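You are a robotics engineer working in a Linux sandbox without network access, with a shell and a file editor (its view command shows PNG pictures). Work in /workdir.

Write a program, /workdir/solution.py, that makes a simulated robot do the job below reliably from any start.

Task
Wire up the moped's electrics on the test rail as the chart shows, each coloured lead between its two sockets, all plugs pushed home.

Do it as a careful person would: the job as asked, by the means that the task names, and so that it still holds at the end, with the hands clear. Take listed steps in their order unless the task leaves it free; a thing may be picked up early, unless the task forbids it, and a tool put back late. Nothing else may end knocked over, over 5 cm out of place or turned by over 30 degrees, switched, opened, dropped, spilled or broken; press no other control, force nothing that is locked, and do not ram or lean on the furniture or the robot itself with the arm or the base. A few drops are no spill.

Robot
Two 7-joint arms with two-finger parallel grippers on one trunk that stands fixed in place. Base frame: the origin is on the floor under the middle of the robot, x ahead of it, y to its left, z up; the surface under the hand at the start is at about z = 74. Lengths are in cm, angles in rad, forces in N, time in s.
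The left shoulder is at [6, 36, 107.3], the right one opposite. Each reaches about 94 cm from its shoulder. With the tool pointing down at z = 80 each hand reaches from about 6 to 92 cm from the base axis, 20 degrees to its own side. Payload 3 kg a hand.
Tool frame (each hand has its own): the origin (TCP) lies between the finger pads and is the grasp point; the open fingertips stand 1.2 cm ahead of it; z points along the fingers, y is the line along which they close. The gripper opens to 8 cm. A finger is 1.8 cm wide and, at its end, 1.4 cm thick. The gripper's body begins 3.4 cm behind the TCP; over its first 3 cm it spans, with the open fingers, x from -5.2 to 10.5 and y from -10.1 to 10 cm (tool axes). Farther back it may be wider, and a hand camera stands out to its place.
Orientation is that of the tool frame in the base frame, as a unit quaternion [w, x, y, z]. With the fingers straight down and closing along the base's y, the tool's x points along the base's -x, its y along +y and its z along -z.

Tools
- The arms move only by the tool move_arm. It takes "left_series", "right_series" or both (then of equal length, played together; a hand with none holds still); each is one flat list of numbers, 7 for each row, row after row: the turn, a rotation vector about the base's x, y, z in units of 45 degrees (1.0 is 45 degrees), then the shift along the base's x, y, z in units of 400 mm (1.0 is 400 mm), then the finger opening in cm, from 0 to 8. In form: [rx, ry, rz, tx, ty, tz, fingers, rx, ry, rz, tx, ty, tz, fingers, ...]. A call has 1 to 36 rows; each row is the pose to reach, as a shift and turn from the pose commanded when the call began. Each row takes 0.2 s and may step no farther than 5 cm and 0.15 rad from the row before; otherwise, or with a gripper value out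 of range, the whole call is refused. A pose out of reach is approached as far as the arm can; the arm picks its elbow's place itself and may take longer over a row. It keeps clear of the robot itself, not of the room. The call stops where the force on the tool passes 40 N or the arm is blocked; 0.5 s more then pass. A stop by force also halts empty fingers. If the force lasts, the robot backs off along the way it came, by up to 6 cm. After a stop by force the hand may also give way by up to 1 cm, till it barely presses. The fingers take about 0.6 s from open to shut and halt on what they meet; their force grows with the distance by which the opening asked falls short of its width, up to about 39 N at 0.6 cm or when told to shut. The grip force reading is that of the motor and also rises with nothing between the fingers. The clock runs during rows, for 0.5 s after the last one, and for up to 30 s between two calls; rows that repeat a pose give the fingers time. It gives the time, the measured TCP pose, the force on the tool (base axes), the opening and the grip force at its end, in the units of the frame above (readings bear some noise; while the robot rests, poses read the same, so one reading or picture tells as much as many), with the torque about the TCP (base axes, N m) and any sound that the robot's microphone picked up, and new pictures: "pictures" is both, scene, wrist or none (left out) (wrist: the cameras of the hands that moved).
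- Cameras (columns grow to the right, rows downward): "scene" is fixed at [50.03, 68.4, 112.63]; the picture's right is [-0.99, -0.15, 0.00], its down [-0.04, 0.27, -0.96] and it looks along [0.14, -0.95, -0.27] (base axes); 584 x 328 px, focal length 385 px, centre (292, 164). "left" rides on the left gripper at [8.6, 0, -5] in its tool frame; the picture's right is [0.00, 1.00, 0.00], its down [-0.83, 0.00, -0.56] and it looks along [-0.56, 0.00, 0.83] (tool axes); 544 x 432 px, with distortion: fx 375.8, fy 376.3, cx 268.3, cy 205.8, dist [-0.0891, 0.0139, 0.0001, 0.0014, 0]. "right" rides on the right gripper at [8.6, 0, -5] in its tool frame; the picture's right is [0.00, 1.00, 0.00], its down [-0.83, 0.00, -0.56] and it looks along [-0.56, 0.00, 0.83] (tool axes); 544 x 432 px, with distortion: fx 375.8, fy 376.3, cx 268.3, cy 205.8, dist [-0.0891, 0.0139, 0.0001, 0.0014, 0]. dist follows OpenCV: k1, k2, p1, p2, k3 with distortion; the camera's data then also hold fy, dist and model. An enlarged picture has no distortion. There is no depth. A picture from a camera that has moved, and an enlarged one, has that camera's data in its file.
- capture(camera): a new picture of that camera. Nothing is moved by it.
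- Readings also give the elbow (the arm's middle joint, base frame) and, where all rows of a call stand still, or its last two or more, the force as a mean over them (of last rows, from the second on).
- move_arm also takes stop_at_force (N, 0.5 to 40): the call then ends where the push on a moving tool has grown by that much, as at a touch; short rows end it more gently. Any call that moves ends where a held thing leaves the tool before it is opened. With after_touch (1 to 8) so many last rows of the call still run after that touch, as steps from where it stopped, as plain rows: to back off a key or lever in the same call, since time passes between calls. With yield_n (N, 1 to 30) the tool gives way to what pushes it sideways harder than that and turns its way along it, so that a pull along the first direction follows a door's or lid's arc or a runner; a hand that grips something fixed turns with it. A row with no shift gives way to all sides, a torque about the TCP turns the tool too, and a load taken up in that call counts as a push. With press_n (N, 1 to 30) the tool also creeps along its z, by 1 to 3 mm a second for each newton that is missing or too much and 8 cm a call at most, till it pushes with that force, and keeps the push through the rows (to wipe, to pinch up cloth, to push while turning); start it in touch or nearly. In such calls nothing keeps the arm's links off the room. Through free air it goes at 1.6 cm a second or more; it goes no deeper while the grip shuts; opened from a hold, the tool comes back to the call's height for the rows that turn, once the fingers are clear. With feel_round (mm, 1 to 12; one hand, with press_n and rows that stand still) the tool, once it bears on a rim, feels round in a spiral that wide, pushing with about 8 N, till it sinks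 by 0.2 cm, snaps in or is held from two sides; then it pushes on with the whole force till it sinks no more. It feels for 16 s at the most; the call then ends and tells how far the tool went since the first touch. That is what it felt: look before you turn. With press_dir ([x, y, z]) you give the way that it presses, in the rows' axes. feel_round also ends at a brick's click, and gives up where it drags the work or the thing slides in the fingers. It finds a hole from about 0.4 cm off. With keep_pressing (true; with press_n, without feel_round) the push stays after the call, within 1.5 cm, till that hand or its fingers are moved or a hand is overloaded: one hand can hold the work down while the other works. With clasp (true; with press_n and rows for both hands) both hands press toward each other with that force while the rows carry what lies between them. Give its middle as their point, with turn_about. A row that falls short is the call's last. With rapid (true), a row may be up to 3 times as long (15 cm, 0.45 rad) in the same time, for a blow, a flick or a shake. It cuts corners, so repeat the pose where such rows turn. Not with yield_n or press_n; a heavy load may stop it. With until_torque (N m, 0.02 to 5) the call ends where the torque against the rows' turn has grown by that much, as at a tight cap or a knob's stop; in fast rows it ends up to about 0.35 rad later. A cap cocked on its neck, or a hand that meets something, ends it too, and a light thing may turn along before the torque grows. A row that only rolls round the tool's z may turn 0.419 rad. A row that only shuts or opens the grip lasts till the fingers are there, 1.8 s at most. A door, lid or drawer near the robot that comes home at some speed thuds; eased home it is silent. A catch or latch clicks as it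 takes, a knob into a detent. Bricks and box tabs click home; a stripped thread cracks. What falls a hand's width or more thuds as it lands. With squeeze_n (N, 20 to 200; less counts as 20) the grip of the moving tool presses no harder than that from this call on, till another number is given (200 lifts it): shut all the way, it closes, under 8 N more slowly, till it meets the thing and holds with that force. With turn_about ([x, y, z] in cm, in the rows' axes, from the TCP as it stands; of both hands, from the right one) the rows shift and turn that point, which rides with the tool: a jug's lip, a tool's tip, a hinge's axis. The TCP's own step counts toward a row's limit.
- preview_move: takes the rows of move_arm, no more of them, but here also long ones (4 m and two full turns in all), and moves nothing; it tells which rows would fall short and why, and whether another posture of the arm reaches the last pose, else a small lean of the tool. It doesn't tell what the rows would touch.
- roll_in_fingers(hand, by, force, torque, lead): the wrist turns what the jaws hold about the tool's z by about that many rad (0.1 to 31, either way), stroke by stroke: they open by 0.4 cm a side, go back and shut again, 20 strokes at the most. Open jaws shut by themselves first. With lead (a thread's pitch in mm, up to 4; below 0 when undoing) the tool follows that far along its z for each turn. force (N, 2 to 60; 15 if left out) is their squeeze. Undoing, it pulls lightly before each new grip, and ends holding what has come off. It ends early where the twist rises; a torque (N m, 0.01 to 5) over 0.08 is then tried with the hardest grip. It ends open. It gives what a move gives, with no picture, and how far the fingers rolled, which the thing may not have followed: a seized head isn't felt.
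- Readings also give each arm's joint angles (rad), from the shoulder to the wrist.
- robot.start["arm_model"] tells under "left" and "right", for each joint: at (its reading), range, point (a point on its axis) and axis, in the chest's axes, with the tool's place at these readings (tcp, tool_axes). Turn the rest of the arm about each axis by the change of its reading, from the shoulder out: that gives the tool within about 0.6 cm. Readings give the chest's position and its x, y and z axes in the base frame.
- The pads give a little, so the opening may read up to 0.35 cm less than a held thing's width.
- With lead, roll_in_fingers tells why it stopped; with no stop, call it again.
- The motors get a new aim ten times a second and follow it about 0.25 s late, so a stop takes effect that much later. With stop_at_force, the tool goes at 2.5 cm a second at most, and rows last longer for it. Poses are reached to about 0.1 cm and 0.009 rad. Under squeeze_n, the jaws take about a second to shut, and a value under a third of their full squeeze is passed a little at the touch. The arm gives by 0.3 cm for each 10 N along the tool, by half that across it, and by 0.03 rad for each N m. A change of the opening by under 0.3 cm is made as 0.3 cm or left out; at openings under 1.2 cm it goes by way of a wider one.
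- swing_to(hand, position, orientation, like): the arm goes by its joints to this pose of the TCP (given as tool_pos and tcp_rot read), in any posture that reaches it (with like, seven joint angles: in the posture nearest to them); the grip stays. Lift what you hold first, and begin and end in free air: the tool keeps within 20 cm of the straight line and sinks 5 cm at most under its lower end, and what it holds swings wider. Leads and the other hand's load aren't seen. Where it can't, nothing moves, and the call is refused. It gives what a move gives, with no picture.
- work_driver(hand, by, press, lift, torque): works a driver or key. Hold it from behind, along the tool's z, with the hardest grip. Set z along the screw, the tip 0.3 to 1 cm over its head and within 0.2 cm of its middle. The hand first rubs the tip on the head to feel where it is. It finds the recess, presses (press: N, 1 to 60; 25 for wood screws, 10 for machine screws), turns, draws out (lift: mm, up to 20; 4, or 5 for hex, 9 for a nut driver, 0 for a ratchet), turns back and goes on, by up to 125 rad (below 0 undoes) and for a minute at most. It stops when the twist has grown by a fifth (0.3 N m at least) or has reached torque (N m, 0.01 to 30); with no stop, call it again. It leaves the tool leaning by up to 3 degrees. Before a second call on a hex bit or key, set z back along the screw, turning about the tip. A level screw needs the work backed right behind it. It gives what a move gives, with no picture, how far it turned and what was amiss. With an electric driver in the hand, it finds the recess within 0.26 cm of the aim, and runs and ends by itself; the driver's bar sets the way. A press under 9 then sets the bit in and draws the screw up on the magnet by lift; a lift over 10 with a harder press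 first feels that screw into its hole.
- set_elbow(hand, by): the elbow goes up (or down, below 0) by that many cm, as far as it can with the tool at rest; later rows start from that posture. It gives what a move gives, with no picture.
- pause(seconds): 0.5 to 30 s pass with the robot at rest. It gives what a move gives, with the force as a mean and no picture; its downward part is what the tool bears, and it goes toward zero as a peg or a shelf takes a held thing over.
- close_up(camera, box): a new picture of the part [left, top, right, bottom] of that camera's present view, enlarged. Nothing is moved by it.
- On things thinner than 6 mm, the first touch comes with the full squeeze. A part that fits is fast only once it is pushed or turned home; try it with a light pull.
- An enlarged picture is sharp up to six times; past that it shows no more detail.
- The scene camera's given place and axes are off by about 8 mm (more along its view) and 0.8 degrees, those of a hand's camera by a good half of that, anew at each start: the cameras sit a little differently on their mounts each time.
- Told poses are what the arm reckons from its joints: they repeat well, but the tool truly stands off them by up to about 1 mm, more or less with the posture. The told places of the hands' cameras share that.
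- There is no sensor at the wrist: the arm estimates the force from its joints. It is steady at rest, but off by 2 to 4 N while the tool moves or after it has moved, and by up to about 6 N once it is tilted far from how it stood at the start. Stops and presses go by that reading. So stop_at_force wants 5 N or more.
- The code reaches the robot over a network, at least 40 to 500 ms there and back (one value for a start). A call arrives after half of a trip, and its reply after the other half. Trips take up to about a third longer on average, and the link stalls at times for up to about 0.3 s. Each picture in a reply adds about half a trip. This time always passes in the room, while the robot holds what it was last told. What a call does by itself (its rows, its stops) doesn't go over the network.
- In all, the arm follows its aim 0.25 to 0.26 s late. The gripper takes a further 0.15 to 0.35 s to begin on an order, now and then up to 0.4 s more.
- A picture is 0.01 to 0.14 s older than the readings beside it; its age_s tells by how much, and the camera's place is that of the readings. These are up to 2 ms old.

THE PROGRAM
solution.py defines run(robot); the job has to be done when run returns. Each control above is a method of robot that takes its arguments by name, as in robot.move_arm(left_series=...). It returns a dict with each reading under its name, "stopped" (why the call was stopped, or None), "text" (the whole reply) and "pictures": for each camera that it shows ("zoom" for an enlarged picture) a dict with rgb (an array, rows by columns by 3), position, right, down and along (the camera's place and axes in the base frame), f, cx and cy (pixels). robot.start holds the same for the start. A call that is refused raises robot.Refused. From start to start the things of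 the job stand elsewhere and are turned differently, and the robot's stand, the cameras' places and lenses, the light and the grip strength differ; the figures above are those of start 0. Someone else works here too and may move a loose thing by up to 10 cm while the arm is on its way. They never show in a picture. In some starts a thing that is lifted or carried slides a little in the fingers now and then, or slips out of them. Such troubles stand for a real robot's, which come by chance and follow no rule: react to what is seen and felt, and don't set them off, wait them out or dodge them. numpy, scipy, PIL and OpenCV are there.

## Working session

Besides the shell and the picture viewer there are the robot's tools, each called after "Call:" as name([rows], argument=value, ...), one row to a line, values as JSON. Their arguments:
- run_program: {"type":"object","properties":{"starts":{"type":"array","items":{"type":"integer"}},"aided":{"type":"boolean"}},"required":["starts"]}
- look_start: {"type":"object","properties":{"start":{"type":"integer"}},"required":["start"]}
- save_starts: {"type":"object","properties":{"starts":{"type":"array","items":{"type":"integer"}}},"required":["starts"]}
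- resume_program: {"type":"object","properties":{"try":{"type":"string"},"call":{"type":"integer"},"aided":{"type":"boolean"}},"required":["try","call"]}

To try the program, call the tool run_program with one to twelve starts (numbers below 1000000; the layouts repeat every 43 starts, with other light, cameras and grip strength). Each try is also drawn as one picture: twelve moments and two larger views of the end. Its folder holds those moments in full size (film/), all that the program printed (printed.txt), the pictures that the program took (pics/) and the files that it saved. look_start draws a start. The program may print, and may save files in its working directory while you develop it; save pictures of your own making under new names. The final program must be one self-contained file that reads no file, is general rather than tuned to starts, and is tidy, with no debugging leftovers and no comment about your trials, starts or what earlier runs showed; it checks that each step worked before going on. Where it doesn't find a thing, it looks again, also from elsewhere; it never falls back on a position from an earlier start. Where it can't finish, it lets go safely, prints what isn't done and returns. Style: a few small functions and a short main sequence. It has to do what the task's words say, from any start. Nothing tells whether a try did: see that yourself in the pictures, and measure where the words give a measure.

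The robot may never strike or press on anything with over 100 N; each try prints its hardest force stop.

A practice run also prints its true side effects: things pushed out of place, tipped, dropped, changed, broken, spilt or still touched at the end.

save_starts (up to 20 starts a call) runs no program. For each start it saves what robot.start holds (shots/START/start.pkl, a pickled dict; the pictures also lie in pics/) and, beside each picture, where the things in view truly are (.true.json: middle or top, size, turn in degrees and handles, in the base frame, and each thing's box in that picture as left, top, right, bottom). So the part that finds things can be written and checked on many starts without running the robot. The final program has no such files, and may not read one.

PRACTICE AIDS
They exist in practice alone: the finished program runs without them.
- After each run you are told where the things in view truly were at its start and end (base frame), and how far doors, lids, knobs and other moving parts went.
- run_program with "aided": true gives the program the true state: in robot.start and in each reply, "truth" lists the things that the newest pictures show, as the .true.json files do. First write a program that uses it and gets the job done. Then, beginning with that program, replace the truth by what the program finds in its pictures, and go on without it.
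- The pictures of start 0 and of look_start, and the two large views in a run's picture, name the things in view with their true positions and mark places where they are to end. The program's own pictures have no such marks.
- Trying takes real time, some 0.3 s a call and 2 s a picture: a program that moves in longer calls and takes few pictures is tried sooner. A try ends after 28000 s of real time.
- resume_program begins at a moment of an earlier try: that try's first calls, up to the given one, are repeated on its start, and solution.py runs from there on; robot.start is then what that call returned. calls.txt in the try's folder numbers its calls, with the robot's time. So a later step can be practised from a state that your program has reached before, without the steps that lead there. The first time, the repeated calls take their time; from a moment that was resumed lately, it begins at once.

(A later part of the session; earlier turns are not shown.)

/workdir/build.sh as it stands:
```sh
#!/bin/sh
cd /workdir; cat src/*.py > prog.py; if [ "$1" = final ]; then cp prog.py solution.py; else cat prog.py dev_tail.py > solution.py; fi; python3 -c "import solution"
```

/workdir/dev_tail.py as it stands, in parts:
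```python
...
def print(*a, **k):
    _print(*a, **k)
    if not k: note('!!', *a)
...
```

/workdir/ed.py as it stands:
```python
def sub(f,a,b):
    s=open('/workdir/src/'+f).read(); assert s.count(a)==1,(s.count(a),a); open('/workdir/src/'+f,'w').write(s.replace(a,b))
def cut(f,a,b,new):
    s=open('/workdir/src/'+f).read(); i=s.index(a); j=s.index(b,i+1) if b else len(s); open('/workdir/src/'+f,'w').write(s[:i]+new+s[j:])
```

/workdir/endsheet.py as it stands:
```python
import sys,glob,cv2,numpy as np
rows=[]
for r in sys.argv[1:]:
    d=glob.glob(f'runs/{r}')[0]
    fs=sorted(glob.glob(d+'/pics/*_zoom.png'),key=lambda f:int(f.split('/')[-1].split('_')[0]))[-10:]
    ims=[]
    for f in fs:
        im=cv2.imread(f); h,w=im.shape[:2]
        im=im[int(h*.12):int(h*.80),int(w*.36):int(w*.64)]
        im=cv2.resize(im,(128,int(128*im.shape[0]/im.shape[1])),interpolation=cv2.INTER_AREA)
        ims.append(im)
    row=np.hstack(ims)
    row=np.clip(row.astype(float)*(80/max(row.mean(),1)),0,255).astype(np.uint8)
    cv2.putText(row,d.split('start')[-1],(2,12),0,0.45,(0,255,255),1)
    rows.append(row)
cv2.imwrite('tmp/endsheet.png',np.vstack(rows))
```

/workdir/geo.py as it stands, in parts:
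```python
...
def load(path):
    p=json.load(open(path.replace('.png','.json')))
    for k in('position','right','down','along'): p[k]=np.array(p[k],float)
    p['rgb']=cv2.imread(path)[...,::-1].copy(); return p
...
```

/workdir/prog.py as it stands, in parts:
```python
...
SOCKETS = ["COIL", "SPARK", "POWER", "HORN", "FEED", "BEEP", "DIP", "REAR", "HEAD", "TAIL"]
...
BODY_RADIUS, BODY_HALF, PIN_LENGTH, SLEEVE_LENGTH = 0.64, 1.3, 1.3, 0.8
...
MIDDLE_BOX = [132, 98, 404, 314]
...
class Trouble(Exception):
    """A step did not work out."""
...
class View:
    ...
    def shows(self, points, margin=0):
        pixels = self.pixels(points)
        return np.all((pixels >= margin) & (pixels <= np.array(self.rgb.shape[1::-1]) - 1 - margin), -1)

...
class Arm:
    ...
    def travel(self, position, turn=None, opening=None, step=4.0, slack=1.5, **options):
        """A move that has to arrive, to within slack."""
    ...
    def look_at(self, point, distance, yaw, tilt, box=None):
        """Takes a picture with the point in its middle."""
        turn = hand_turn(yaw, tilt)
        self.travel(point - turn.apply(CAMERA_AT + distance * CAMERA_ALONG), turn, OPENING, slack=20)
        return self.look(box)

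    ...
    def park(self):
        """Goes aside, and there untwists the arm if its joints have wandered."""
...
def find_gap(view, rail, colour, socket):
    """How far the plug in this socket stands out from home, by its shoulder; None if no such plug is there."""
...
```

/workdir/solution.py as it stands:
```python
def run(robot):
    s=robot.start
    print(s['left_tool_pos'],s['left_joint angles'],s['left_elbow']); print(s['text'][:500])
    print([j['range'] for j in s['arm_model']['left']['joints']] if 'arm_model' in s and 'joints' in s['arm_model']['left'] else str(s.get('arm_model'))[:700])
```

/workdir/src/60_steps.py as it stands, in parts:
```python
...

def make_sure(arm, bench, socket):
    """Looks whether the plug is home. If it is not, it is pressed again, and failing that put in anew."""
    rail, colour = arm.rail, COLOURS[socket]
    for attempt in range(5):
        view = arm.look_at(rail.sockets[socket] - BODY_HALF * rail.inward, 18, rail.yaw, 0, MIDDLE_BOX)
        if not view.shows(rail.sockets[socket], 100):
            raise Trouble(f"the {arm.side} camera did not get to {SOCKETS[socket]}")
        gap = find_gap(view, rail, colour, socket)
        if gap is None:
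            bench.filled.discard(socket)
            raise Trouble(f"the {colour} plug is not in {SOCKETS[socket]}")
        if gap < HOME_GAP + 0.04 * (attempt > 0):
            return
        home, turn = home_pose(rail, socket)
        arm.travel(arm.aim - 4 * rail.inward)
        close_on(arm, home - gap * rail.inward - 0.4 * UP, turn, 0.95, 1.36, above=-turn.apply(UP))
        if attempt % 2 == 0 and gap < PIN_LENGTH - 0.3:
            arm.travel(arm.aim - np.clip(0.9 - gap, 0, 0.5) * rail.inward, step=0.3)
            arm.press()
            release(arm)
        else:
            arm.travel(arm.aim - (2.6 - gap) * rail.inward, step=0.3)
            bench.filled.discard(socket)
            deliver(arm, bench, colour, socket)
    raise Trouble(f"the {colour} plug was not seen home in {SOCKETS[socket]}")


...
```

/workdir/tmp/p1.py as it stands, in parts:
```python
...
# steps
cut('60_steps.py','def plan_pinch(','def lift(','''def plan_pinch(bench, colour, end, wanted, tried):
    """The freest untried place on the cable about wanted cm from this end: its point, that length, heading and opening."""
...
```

```bash
cd /workdir && python3 - <<'E'
from ed import sub
sub('60_steps.py','''        view = arm.look_at(rail.sockets[socket] - BODY_HALF * rail.inward, 18, rail.yaw, 0, MIDDLE_BOX)
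        if not view.shows(rail.sockets[socket], 100):
            raise Trouble(f"the {arm.side} camera did not get to {SOCKETS[socket]}")
        gap = find_gap(view, rail, colour, socket)
''','''        gap = find_gap(view_plug(arm, socket), rail, colour, socket)
''')
sub('60_steps.py','''def make_sure(arm''','''def view_plug(arm, socket):
    """A close picture of this socket's plug from above. An arm too twisted to get there backs off and untwists."""
    rail, hole = arm.rail, arm.rail.sockets[socket]
    for _ in range(2):
        view = arm.look_at(hole - BODY_HALF * rail.inward, 18, rail.yaw, 0, MIDDLE_BOX)
        if view.shows(hole, 100) and view.eye[2] > hole[2] + 12:
            return view
        arm.travel(arm.aim - 15 * rail.inward, slack=np.inf)
        arm.park()
    raise Trouble(f"the {arm.side} camera did not get to {SOCKETS[socket]}")


def make_sure(arm''')
E
./build.sh final && cp solution.py old/final_candidate_6.py && md5sum solution.py && awk 'length>120' solution.py | wc -l
```

```text
0d3bff78bd9e38361ec4286c5b85a348  solution.py
0
```

Call:
run_program(starts=[2028,2071,2032,2033,2034,2035,2036,2037,2038,2039,2040,2041])

```text
start 2028: the program ran to its end; ended at 922 s after 564 calls; force stops 0; side effects: none; picture: runs/038_start2028/film.png
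truly, at the start (base frame, cm): blue lead middle [51.6, 29.1, 74.3]; blue plug middle [62.2, 32.3, 74.6], turned -86.0 degrees; blue plug middle [62.6, 27.5, 74.6], turned -86.0 degrees; yellow lead middle [56.6, 3.2, 74.3]; yellow plug middle [67.6, 2.7, 74.6], turned -105.0 degrees; yellow plug middle [66.3, -1.9, 74.6], turned -105.0 degrees; green lead middle [58.3, 22.2, 74.3]; green plug middle [69.2, 24.0, 74.6], turned -94.0 degrees; green plug middle [68.9, 19.2, 74.6], turned -94.0 degrees; white lead middle [58.1, -18.0, 74.3]; white plug middle [67.7, -12.6, 74.6], turned -73.0 degrees; white plug middle [69.1, -17.2, 74.6], turned -73.0 degrees; red lead middle [55.4, 13.8, 74.3]; red plug middle [66.3, 15.0, 74.6], turned -96.0 degrees; red plug middle [65.8, 10.2, 74.6], turned -96.0 degrees; new bush middle [54.5, 58.0, 75.2], turned -90.0 degrees
truly, at the end (base frame, cm): blue lead middle [63.0, 31.7, 76.1]; blue plug middle [73.4, 33.4, 78.0], turned -90.0 degrees; blue plug middle [73.4, 28.2, 78.0], turned -90.0 degrees; yellow lead middle [63.1, 18.5, 76.0]; yellow plug middle [73.4, 23.0, 78.0], turned -90.0 degrees; yellow plug middle [73.4, 12.6, 78.0], turned -90.0 degrees; green lead middle [63.0, 12.5, 76.0]; green plug middle [73.4, 17.8, 78.0], turned -90.0 degrees; green plug middle [73.4, 7.4, 78.0], turned -90.0 degrees; white lead middle [63.0, -3.1, 76.1]; white plug middle [73.4, 2.2, 78.0], turned -90.0 degrees; white plug middle [73.4, -8.2, 78.0], turned -90.0 degrees; red lead middle [63.0, -8.4, 76.2]; red plug middle [73.4, -3.0, 78.0], turned -90.0 degrees; red plug middle [73.4, -13.4, 78.0], turned -90.0 degrees
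All ten plugs are home.

start 2071: the program ran to its end; ended at 826 s after 577 calls; force stops 0; side effects: none; picture: runs/038_start2071/film.png
truly, at the start (base frame, cm): blue lead middle [51.6, 29.1, 74.3]; blue plug middle [62.2, 32.3, 74.6], turned -86.0 degrees; blue plug middle [62.6, 27.5, 74.6], turned -86.0 degrees; yellow lead middle [56.6, 3.2, 74.3]; yellow plug middle [67.6, 2.7, 74.6], turned -105.0 degrees; yellow plug middle [66.3, -1.9, 74.6], turned -105.0 degrees; green lead middle [58.3, 22.3, 74.3]; green plug middle [69.2, 24.0, 74.6], turned -94.0 degrees; green plug middle [68.9, 19.2, 74.6], turned -94.0 degrees; white lead middle [58.1, -18.0, 74.3]; white plug middle [67.7, -12.6, 74.6], turned -73.0 degrees; white plug middle [69.1, -17.2, 74.6], turned -73.0 degrees; red lead middle [55.3, 13.8, 74.3]; red plug middle [66.3, 15.0, 74.6], turned -96.0 degrees; red plug middle [65.8, 10.2, 74.6], turned -96.0 degrees
truly, at the end (base frame, cm): blue lead middle [63.0, 31.7, 76.1]; blue plug middle [73.4, 33.4, 78.0], turned -90.0 degrees; blue plug middle [73.4, 28.2, 78.0], turned -90.0 degrees; yellow lead middle [63.1, 18.6, 76.0]; yellow plug middle [73.4, 23.0, 78.0], turned -90.0 degrees; yellow plug middle [73.4, 12.6, 78.0], turned -90.0 degrees; green lead middle [63.0, 12.6, 76.0]; green plug middle [73.4, 17.8, 78.0], turned -90.0 degrees; green plug middle [73.4, 7.4, 78.0], turned -90.0 degrees; white lead middle [63.0, -3.0, 76.1]; white plug middle [73.4, 2.2, 78.0], turned -90.0 degrees; white plug middle [73.4, -8.2, 78.0], turned -90.0 degrees; red lead middle [63.0, -8.3, 76.1]; red plug middle [73.4, -3.0, 78.0], turned -90.0 degrees; red plug middle [73.4, -13.4, 78.0], turned -90.0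 degrees; new bush middle [60.5, 58.0, 75.2], turned -90.0 degrees
All ten plugs are home.

start 2032: the program ran to its end; ended at 725 s after 513 calls; force stops 1, the hardest at 43 N; side effects: none; picture: runs/038_start2032/film.png
truly, at the start (base frame, cm): blue lead middle [59.1, 31.0, 74.3]; blue plug middle [70.1, 32.0, 74.6], turned -97.0 degrees; blue plug middle [69.5, 27.2, 74.6], turned -97.0 degrees; yellow lead middle [56.7, 3.3, 74.3]; yellow plug middle [67.5, 5.6, 74.6], turned -91.0 degrees; yellow plug middle [67.4, 0.8, 74.6], turned -91.0 degrees; green lead middle [58.9, 20.7, 74.3]; green plug middle [70.6, 20.9, 74.6], turned -93.0 degrees; green plug middle [68.5, 17.4, 74.6], turned -94.0 degrees; white lead middle [53.9, -5.2, 74.3]; white plug middle [64.9, -5.9, 74.6], turned -107.0 degrees; white plug middle [63.5, -10.5, 74.6], turned -107.0 degrees; red lead middle [64.6, 12.2, 74.3]; red plug middle [75.3, 12.7, 74.6], turned -98.0 degrees; red plug middle [75.1, 8.0, 74.6], turned -101.0 degrees; new bush middle [59.5, 58.0, 75.2], turned -90.0 degrees
truly, at the end (base frame, cm): blue lead middle [67.9, 31.1, 76.1]; yellow lead middle [68.1, 18.5, 76.1]; yellow plug middle [78.4, 12.6, 78.0], turned -90.0 degrees; green lead middle [68.0, 12.5, 76.0]; white lead middle [68.0, -2.9, 76.0]; white plug middle [78.5, -8.2, 78.0], turned -90.0 degrees; red lead middle [68.0, -8.3, 76.1]; red plug middle [78.4, -3.0, 78.0], turned -90.0 degrees; red plug middle [78.4, -13.4, 78.0], turned -90.0 degrees; new bush middle [59.5, 58.0, 75.2], turned -90.0 degrees; new bush middle [59.5, 64.0, 75.2], turned -90.0 degrees; new bush middle [65.5, 58.0, 75.2], turned -90.0 degrees; new bush middle [65.5, 64.0,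 75.2], turned -90.0 degrees; cracked bush middle [72.5, 59.0, 75.2], turned -90.0 degrees
All ten plugs are home.

start 2033: the program ran to its end; ended at 812 s after 548 calls; force stops 0; side effects: none; picture: runs/038_start2033/film.png
truly, at the start (base frame, cm): blue lead middle [58.9, 22.7, 74.3]; blue plug middle [69.7, 25.1, 74.6], turned -90.0 degrees; blue plug middle [69.7, 20.3, 74.6], turned -90.0 degrees; yellow lead middle [50.3, -7.3, 74.3]; yellow plug middle [60.9, -4.5, 74.6], turned -88.0 degrees; yellow plug middle [61.1, -9.2, 74.6], turned -87.0 degrees; green lead middle [54.5, 13.5, 74.3]; green plug middle [65.4, 11.5, 74.6], turned -113.0 degrees; green plug middle [63.5, 7.1, 74.6], turned -113.0 degrees; white lead middle [56.2, -29.9, 74.3]; white plug middle [64.2, -22.3, 74.6], turned -59.0 degrees; white plug middle [66.7, -26.4, 74.6], turned -59.0 degrees; red lead middle [61.0, -12.8, 74.3]; red plug middle [70.9, -7.9, 74.6], turned -76.0 degrees; red plug middle [72.0, -12.5, 74.6], turned -76.0 degrees
truly, at the end (base frame, cm): blue lead middle [62.9, 20.5, 76.1]; blue plug middle [73.4, 23.4, 78.0], turned -90.0 degrees; blue plug middle [73.4, 18.2, 78.0], turned -90.0 degrees; yellow lead middle [63.1, 8.4, 76.0]; yellow plug middle [73.4, 13.0, 78.0], turned -90.0 degrees; yellow plug middle [73.4, 2.6, 78.0], turned -90.0 degrees; green lead middle [63.0, 2.5, 76.0]; green plug middle [73.4, 7.8, 78.0], turned -90.0 degrees; green plug middle [73.4, -2.6, 78.0], turned -90.0 degrees; white lead middle [63.0, -12.9, 76.0]; white plug middle [73.4, -7.8, 78.0], turned -90.0 degrees; white plug middle [73.4, -18.2, 78.0], turned -90.0 degrees; red lead middle [63.1, -18.9, 76.1]; red plug middle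 [73.5, -13.0, 78.0], turned -90.0 degrees; red plug middle [73.5, -23.4, 78.0], turned -90.0 degrees; new bush middle [54.5, 48.0, 75.2], turned -90.0 degrees
All ten plugs are home.

start 2034: the program ran to its end; ended at 725 s after 527 calls; force stops 0; side effects: none; picture: runs/038_start2034/film.png
truly, at the start (base frame, cm): blue lead middle [54.7, 23.6, 74.3]; blue plug middle [65.5, 26.2, 74.6], turned -89.0 degrees; blue plug middle [65.5, 21.4, 74.6], turned -89.0 degrees; yellow lead middle [59.4, -13.9, 74.3]; yellow plug middle [68.3, -7.4, 74.6], turned -66.0 degrees; yellow plug middle [70.2, -11.7, 74.6], turned -66.0 degrees; green lead middle [58.2, 8.2, 74.3]; green plug middle [68.4, 12.4, 74.6], turned -80.0 degrees; green plug middle [69.3, 7.7, 74.6], turned -80.0 degrees; white lead middle [57.3, -27.6, 74.3]; white plug middle [66.7, -21.9, 74.6], turned -72.0 degrees; white plug middle [68.3, -26.5, 74.6], turned -72.0 degrees; red lead middle [57.0, 0.5, 74.3]; red plug middle [67.5, 4.1, 74.6], turned -84.0 degrees; red plug middle [68.0, -0.7, 74.6], turned -84.0 degrees; new bush middle [54.5, 48.0, 75.2], turned -90.0 degrees
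truly, at the end (base frame, cm): blue lead middle [62.9, 20.5, 76.1]; blue plug middle [73.4, 23.4, 78.0], turned -90.0 degrees; blue plug middle [73.4, 18.2, 78.0], turned -90.0 degrees; yellow lead middle [63.0, 7.9, 76.1]; yellow plug middle [73.4, 13.0, 78.0], turned -90.0 degrees; yellow plug middle [73.4, 2.6, 78.0], turned -90.0 degrees; green lead middle [63.0, 2.7, 76.1]; green plug middle [73.4, 7.8, 78.0], turned -90.0 degrees; green plug middle [73.4, -2.6, 78.0], turned -90.0 degrees; white lead middle [63.0, -12.9, 76.0]; white plug middle [73.4, -7.8, 78.0], turned -90.0 degrees; white plug middle [73.4, -18.2, 78.0], turned -90.0 degrees; red lead middle [63.1, -18.9, 76.1]; red plug middle [73.4, -13.0, 78.0], turned -90.0 degrees; red plug middle [73.4, -23.4, 78.0], turned -90.0 degrees; new bush middle [54.5, 48.0, 75.2], turned -90.0 degrees
All ten plugs are home.

start 2035: the program ran to its end; ended at 823 s after 541 calls; force stops 1, the hardest at 43 N; side effects: none; picture: runs/038_start2035/film.png
truly, at the start (base frame, cm): blue lead middle [60.5, 18.1, 74.3]; blue plug middle [71.2, 21.0, 74.6], turned -87.0 degrees; blue plug middle [71.4, 16.2, 74.6], turned -87.0 degrees; yellow lead middle [57.6, -6.5, 74.3]; yellow plug middle [68.6, -6.7, 74.6], turned -103.0 degrees; yellow plug middle [67.5, -11.3, 74.6], turned -103.0 degrees; green lead middle [53.7, 14.1, 74.4]; green plug middle [64.8, 13.4, 74.7], turned -107.0 degrees; green plug middle [63.4, 8.8, 74.6], turned -107.0 degrees; white lead middle [50.2, -16.1, 74.3]; white plug middle [61.2, -15.1, 74.6], turned -97.0 degrees; white plug middle [60.6, -19.8, 74.6], turned -97.0 degrees; red lead middle [56.2, 4.3, 74.3]; red plug middle [67.3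, 4.5, 74.6], turned -102.0 degrees; red plug middle [66.3, -0.2, 74.6], turned -102.0 degrees
truly, at the end (base frame, cm): blue lead middle [62.9, 21.2, 76.0]; blue plug middle [73.4, 23.4, 78.0], turned -90.0 degrees; blue plug middle [73.4, 18.2, 77.9], turned -90.0 degrees; yellow lead middle [63.1, 8.6, 76.0]; yellow plug middle [73.4, 13.0, 78.0], turned -90.0 degrees; yellow plug middle [73.4, 2.6, 78.0], turned -90.0 degrees; green lead middle [63.1, 2.2, 76.0]; green plug middle [73.4, 7.8, 78.0], turned -90.0 degrees; green plug middle [73.4, -2.6, 78.0], turned -90.0 degrees; white lead middle [63.0, -13.0, 76.1]; white plug middle [73.4, -7.8, 78.0], turned -90.0 degrees; white plug middle [73.5, -18.2, 78.0], turned -90.0 degrees; red lead middle [63.0, -18.3, 76.1]; red plug middle [73.5, -13.0, 78.0], turned -90.0 degrees; red plug middle [73.5, -23.4, 78.0], turned -90.0 degrees; new bush middle [54.5, 48.0, 75.2], turned -90.0 degrees
All ten plugs are home.

start 2036: the program ran to its end; ended at 868 s after 590 calls; force stops 0; side effects: none; picture: runs/038_start2036/film.png
truly, at the start (base frame, cm): blue lead middle [60.6, 18.7, 74.3]; blue plug middle [71.3, 21.5, 74.6], turned -88.0 degrees; blue plug middle [71.4, 16.7, 74.6], turned -88.0 degrees; yellow lead middle [59.7, -17.1, 74.3]; yellow plug middle [70.6, -15.1, 74.6], turned -92.0 degrees; yellow plug middle [70.4, -19.9, 74.6], turned -92.0 degrees; green lead middle [58.4, 5.6, 74.3]; green plug middle [69.4, 6.1, 74.6], turned -100.0 degrees; green plug middle [68.6, 1.4, 74.6], turned -100.0 degrees; white lead middle [56.3, -27.8, 74.3]; white plug middle [66.8, -24.4, 74.6], turned -85.0 degrees; white plug middle [67.2, -29.1, 74.6], turned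 -85.0 degrees; red lead middle [60.6, -4.7, 74.3]; red plug middle [71.6, -3.6, 74.6], turned -97.0 degrees; red plug middle [71.0, -8.4, 74.6], turned -97.0 degrees; new bush middle [54.5, 43.0, 75.2], turned -90.0 degrees
truly, at the end (base frame, cm): blue lead middle [63.0, 14.6, 76.1]; blue plug middle [73.4, 18.4, 78.0], turned -90.0 degrees; blue plug middle [73.4, 13.2, 78.0], turned -90.0 degrees; yellow lead middle [63.0, 3.0, 76.1]; yellow plug middle [73.4, 8.0, 78.0], turned -90.0 degrees; yellow plug middle [73.4, -2.4, 78.0], turned -90.0 degrees; green lead middle [63.0, -2.3, 76.1]; green plug middle [73.4, 2.8, 78.0], turned -90.0 degrees; green plug middle [73.4, -7.6, 78.0], turned -90.0 degrees; white lead middle [63.0, -17.9, 76.1]; white plug middle [73.5, -12.8, 78.0], turned -90.0 degrees; white plug middle [73.5, -23.2, 78.0], turned -90.0 degrees; red lead middle [63.1, -23.7, 76.0]; red plug middle [73.4, -18.0, 78.0], turned -90.0 degrees; red plug middle [73.5, -28.4, 78.0], turned -90.0 degrees; new bush middle [54.5, 43.0, 75.2], turned -90.0 degrees
Setback: the white plug sits badly in the fingers
All ten plugs are home.

start 2037: the program ran to its end; ended at 1108 s after 600 calls; force stops 1, the hardest at 43 N; side effects: none; picture: runs/038_start2037/film.png
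truly, at the start (base frame, cm): blue lead middle [67.0, 20.0, 74.3]; blue plug middle [76.9, 15.0, 74.6], turned -129.0 degrees; blue plug middle [73.8, 11.3, 74.6], turned -129.0 degrees; yellow lead middle [57.2, -18.0, 74.3]; yellow plug middle [68.2, -17.4, 74.6], turned -100.0 degrees; yellow plug middle [67.4, -22.2, 74.6], turned -100.0 degrees; green lead middle [57.9, 1.7, 74.3]; green plug middle [69.0, 0.8, 74.6], turned -107.0 degrees; green plug middle [67.6, -3.8, 74.6], turned -107.0 degrees; white lead middle [59.0, -32.6, 74.3]; white plug middle [69.6, -29.2, 74.6], turned -85.0 degrees; white plug middle [70.0, -34.0, 74.6], turned -85.0 degrees; red lead middle [66.6, -15.4, 74.3]; red plug middle [75.3, -15.4, 74.6], turned -74.0 degrees; red plug middle [76.7, -20.0, 74.6], turned -74.0 degrees; new bush middle [65.5, 38.0, 75.2], turned -90.0 degrees
truly, at the end (base frame, cm): blue lead middle [68.0, 9.9, 76.1]; blue plug middle [78.4, 13.4, 78.0], turned -90.0 degrees; blue plug middle [78.4, 8.2, 78.0], turned -90.0 degrees; yellow lead middle [68.1, -1.4, 76.0]; yellow plug middle [78.4, 3.0, 78.0], turned -90.0 degrees; yellow plug middle [78.4, -7.4, 78.0], turned -90.0 degrees; green lead middle [68.0, -7.5, 76.0]; green plug middle [78.4, -2.2, 78.0], turned -90.0 degrees; green plug middle [78.4, -12.6, 78.0], turned -90.0 degrees; white lead middle [68.0, -22.8, 76.1]; white plug middle [78.4, -17.8, 78.0], turned -90.0 degrees; white plug middle [78.4, -28.2, 78.0], turned -90.0 degrees; red lead middle [68.9, -26.3, 76.1]; red plug middle [78.4, -23.0, 78.0], turned -90.0 degrees; red plug middle [78.4, -33.4, 78.0], turned -90.0 degrees; new bush middle [59.5, 44.0, 75.2], turned -90.0 degrees
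All ten plugs are home.

start 2038: the program ran to its end; ended at 901 s after 580 calls; force stops 0; side effects: none; picture: runs/038_start2038/film.png
truly, at the start (base frame, cm): blue lead middle [46.2, 12.3, 74.3]; blue plug middle [56.8, 15.3, 74.6], turned -87.0 degrees; blue plug middle [57.1, 10.5, 74.6], turned -87.0 degrees; yellow lead middle [51.3, -8.5, 74.4]; yellow plug middle [62.3, -6.8, 74.7], turned -94.0 degrees; yellow plug middle [61.8, -11.6, 74.6], turned -92.0 degrees; green lead middle [51.4, 1.7, 74.3]; green plug middle [61.8, 5.4, 74.6], turned -83.0 degrees; green plug middle [62.4, 0.7, 74.6], turned -83.0 degrees; white lead middle [60.1, -18.1, 74.3]; white plug middle [71.2, -18.4, 74.6], turned -104.0 degrees; white plug middle [70.0, -23.0, 74.6], turned -104.0 degrees; red lead middle [60.1, -6.7, 74.3]; red plug middle [69.5, -0.9, 74.6], turned -71.0 degrees; red plug middle [71.0, -5.5, 74.6], turned -71.0 degrees; wiring chart middle [91.8, -4.3, 95.8], turned -94.0 degrees
truly, at the end (base frame, cm): blue lead middle [62.9, 21.4, 76.1]; blue plug middle [73.4, 23.4, 78.0], turned -90.0 degrees; blue plug middle [73.4, 18.2, 78.0], turned -90.0 degrees; yellow lead middle [63.1, 8.4, 76.0]; yellow plug middle [73.4, 13.0, 78.0], turned -90.0 degrees; yellow plug middle [73.4, 2.6, 78.0], turned -90.0 degrees; green lead middle [63.0, 2.5, 76.0]; green plug middle [73.4, 7.8, 78.0], turned -90.0 degrees; green plug middle [73.4, -2.6, 78.0], turned -90.0 degrees; white lead middle [63.1, -12.3, 76.0]; white plug middle [73.5, -7.8, 78.0], turned -90.0 degrees; white plug middle [73.5, -18.2, 78.0], turned -90.0 degrees; red lead middle [63.1, -18.9, 76.0]; red plug middle [73.4, -13.0, 78.0], turned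 -90.0 degrees; red plug middle [73.4, -23.4, 78.0], turned -90.0 degrees; new bush middle [54.5, 48.0, 75.2], turned -90.0 degrees
All ten plugs are home.

start 2039: the program ran to its end; ended at 1055 s after 627 calls; force stops 1, the hardest at 40 N; side effects: none; picture: runs/038_start2039/film.png
truly, at the start (base frame, cm): blue lead middle [54.2, 27.9, 74.3]; blue plug middle [65.2, 28.1, 74.6], turned -101.0 degrees; blue plug middle [64.3, 23.4, 74.6], turned -101.0 degrees; yellow lead middle [56.4, -7.8, 74.3]; yellow plug middle [65.6, -1.7, 74.6], turned -69.0 degrees; yellow plug middle [67.3, -6.2, 74.6], turned -73.0 degrees; green lead middle [53.9, 19.4, 74.3]; green plug middle [64.5, 16.1, 74.6], turned -120.0 degrees; green plug middle [62.1, 11.9, 74.6], turned -120.0 degrees; white lead middle [60.8, -14.0, 74.4]; white plug middle [72.0, -14.6, 74.6], turned -105.0 degrees; white plug middle [70.5, -19.1, 74.6], turned -106.0 degrees; red lead middle [60.4, 3.6, 74.3]; red plug middle [70.9, 7.0, 74.6], turned -85.0 degrees; red plug middle [71.4, 2.2, 74.6], turned -85.0 degrees; wiring chart middle [91.3, -4.9, 95.8], turned -87.0 degrees
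truly, at the end (base frame, cm): blue lead middle [62.9, 25.6, 76.1]; blue plug middle [73.4, 28.4, 78.0], turned -90.0 degrees; blue plug middle [73.4, 23.2, 78.0], turned -90.0 degrees; yellow lead middle [63.3, 14.0, 76.2]; yellow plug middle [73.4, 18.0, 78.0], turned -90.0 degrees; yellow plug middle [73.4, 7.6, 78.0], turned -90.0 degrees; green lead middle [63.1, 7.6, 76.0]; green plug middle [73.4, 12.8, 78.0], turned -90.0 degrees; white lead middle [63.1, -7.3, 75.9]; white plug middle [73.4, -2.8, 78.0], turned -90.0 degrees; white plug middle [73.4, -13.2, 78.0], turned -90.0 degrees; red lead middle [63.1, -13.9, 76.0]; red plug middle [73.4, -8.0, 78.0], turned -90.0 degrees; red plug middle [73.5, -18.4, 78.0], turned -90.0 degrees; new bush middle [54.5, 53.0, 75.2], turned -90.0 degrees; new bush middle [54.5, 59.0, 75.2], turned -90.0 degrees
Setback: the yellow plug sits badly in the fingers
All ten plugs are home.

start 2040: the program ran to its end; ended at 1053 s after 618 calls; force stops 1, the hardest at 40 N; side effects: none; picture: runs/038_start2040/film.png
truly, at the start (base frame, cm): blue lead middle [58.1, 12.6, 74.3]; blue plug middle [68.8, 15.5, 74.6], turned -88.0 degrees; blue plug middle [69.0, 10.7, 74.6], turned -88.0 degrees; yellow lead middle [61.2, -23.2, 74.5]; yellow plug middle [71.0, -18.0, 74.6], turned -74.0 degrees; yellow plug middle [72.1, -22.6, 74.6], turned -76.0 degrees; green lead middle [57.5, 3.8, 74.3]; green plug middle [68.5, 2.7, 74.6], turned -108.0 degrees; green plug middle [67.0, -1.9, 74.6], turned -108.0 degrees; white lead middle [56.4, -30.1, 74.4]; white plug middle [67.1, -31.7, 74.6], turned -111.0 degrees; white plug middle [65.9, -36.1, 74.6], turned -111.0 degrees; red lead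 middle [54.4, -11.9, 74.3]; red plug middle [65.0, -8.7, 74.6], turned -86.0 degrees; red plug middle [65.3, -13.4, 74.6], turned -86.0 degrees
truly, at the end (base frame, cm): blue lead middle [62.9, 10.6, 76.1]; blue plug middle [73.4, 13.4, 78.0], turned -90.0 degrees; blue plug middle [73.4, 8.2, 78.0], turned -90.0 degrees; yellow lead middle [63.0, -2.2, 76.2]; yellow plug middle [73.4, 3.0, 78.0], turned -90.0 degrees; yellow plug middle [73.5, -7.4, 78.0], turned -90.0 degrees; green lead middle [63.0, -7.3, 76.1]; green plug middle [73.4, -2.2, 78.0], turned -90.0 degrees; green plug middle [73.5, -12.6, 78.0], turned -90.0 degrees; white lead middle [63.1, -23.2, 76.0]; white plug middle [73.4, -17.8, 78.0], turned -90.0 degrees; white plug middle [73.5, -28.2, 78.0], turned -90.0 degrees; red lead middle [63.1, -28.9, 76.0]; red plug middle [73.5, -23.0, 78.0], turned -90.0 degrees; red plug middle [73.4, -33.4, 78.0], turned -90.0 degrees; new bush middle [54.5, 38.0, 75.2], turned -90.0 degrees
All ten plugs are home.

start 2041: the program ran to its end; ended at 931 s after 574 calls; force stops 0; side effects: none; picture: runs/038_start2041/film.png
truly, at the start (base frame, cm): blue lead middle [57.7, 20.7, 74.3]; blue plug middle [66.7, 27.1, 74.6], turned -67.0 degrees; blue plug middle [68.6, 22.7, 74.6], turned -67.0 degrees; yellow lead middle [56.8, -15.8, 74.4]; yellow plug middle [65.4, -7.6, 74.6], turned -57.0 degrees; yellow plug middle [66.4, -12.7, 74.6], turned -54.0 degrees; green lead middle [55.0, 11.3, 74.3]; green plug middle [65.2, 15.3, 74.6], turned -81.0 degrees; green plug middle [66.0, 10.6, 74.6], turned -81.0 degrees; white lead middle [60.0, -17.5, 74.4]; white plug middle [71.0, -17.6, 74.6], turned -100.0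 degrees; white plug middle [70.0, -22.2, 74.6], turned -100.0 degrees; red lead middle [58.5, 3.4, 74.3]; red plug middle [69.5, 4.2, 74.6], turned -98.0 degrees; red plug middle [68.8, -0.5, 74.6], turned -98.0 degrees; new bush middle [54.5, 48.0, 75.2], turned -90.0 degrees
truly, at the end (base frame, cm): blue lead middle [62.9, 20.5, 76.1]; blue plug middle [73.4, 23.4, 78.0], turned -90.0 degrees; blue plug middle [73.4, 18.2, 78.0], turned -90.0 degrees; yellow lead middle [63.0, 8.0, 76.1]; yellow plug middle [73.4, 13.0, 78.0], turned -90.0 degrees; yellow plug middle [73.4, 2.6, 78.0], turned -90.0 degrees; green lead middle [63.1, 2.4, 76.0]; green plug middle [73.4, 7.8, 78.0], turned -90.0 degrees; green plug middle [73.4, -2.6, 78.0], turned -90.0 degrees; white lead middle [63.0, -12.8, 76.0]; white plug middle [73.4, -7.8, 78.0], turned -90.0 degrees; white plug middle [73.4, -18.2, 78.0], turned -90.0 degrees; red lead middle [63.1, -18.5, 76.0]; red plug middle [73.4, -13.0, 78.0], turned -90.0 degrees; red plug middle [73.5, -23.4, 78.0], turned -90.0 degrees; new bush middle [54.5, 48.0, 75.2], turned -90.0 degrees
All ten plugs are home.
```

```bash
cd /workdir && python3 endsheet.py 038_start2032 038_start2039 038_start2035 && python3 - <<'E'
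import glob,json,numpy as np
for d in sorted(glob.glob('runs/038*')):
    hits=[]
    for f in glob.glob(d+'/pics/*_zoom.json'):
        j=json.load(open(f))
        if 82<j['position'][2]<92.3: hits.append((int(f.split('/')[-1].split('_')[0]),np.round(j['position'],1).tolist()))
    if hits: print(d,sorted(hits))
E
md5sum solution.py; python3 -m pyflakes solution.py 2>&1 | head; grep -nE "open\(|imwrite|pickle|truth|start [0-9]|TODO" solution.py
```

```text
runs/038_start2028 [(182, [60.1, 28.2, 85.8])]
runs/038_start2037 [(533, [67.4, -7.4, 91.0])]
runs/038_start2071 [(178, [59.8, 28.1, 85.8])]
0d3bff78bd9e38361ec4286c5b85a348  solution.py
python3.13: No module named pyflakes
```

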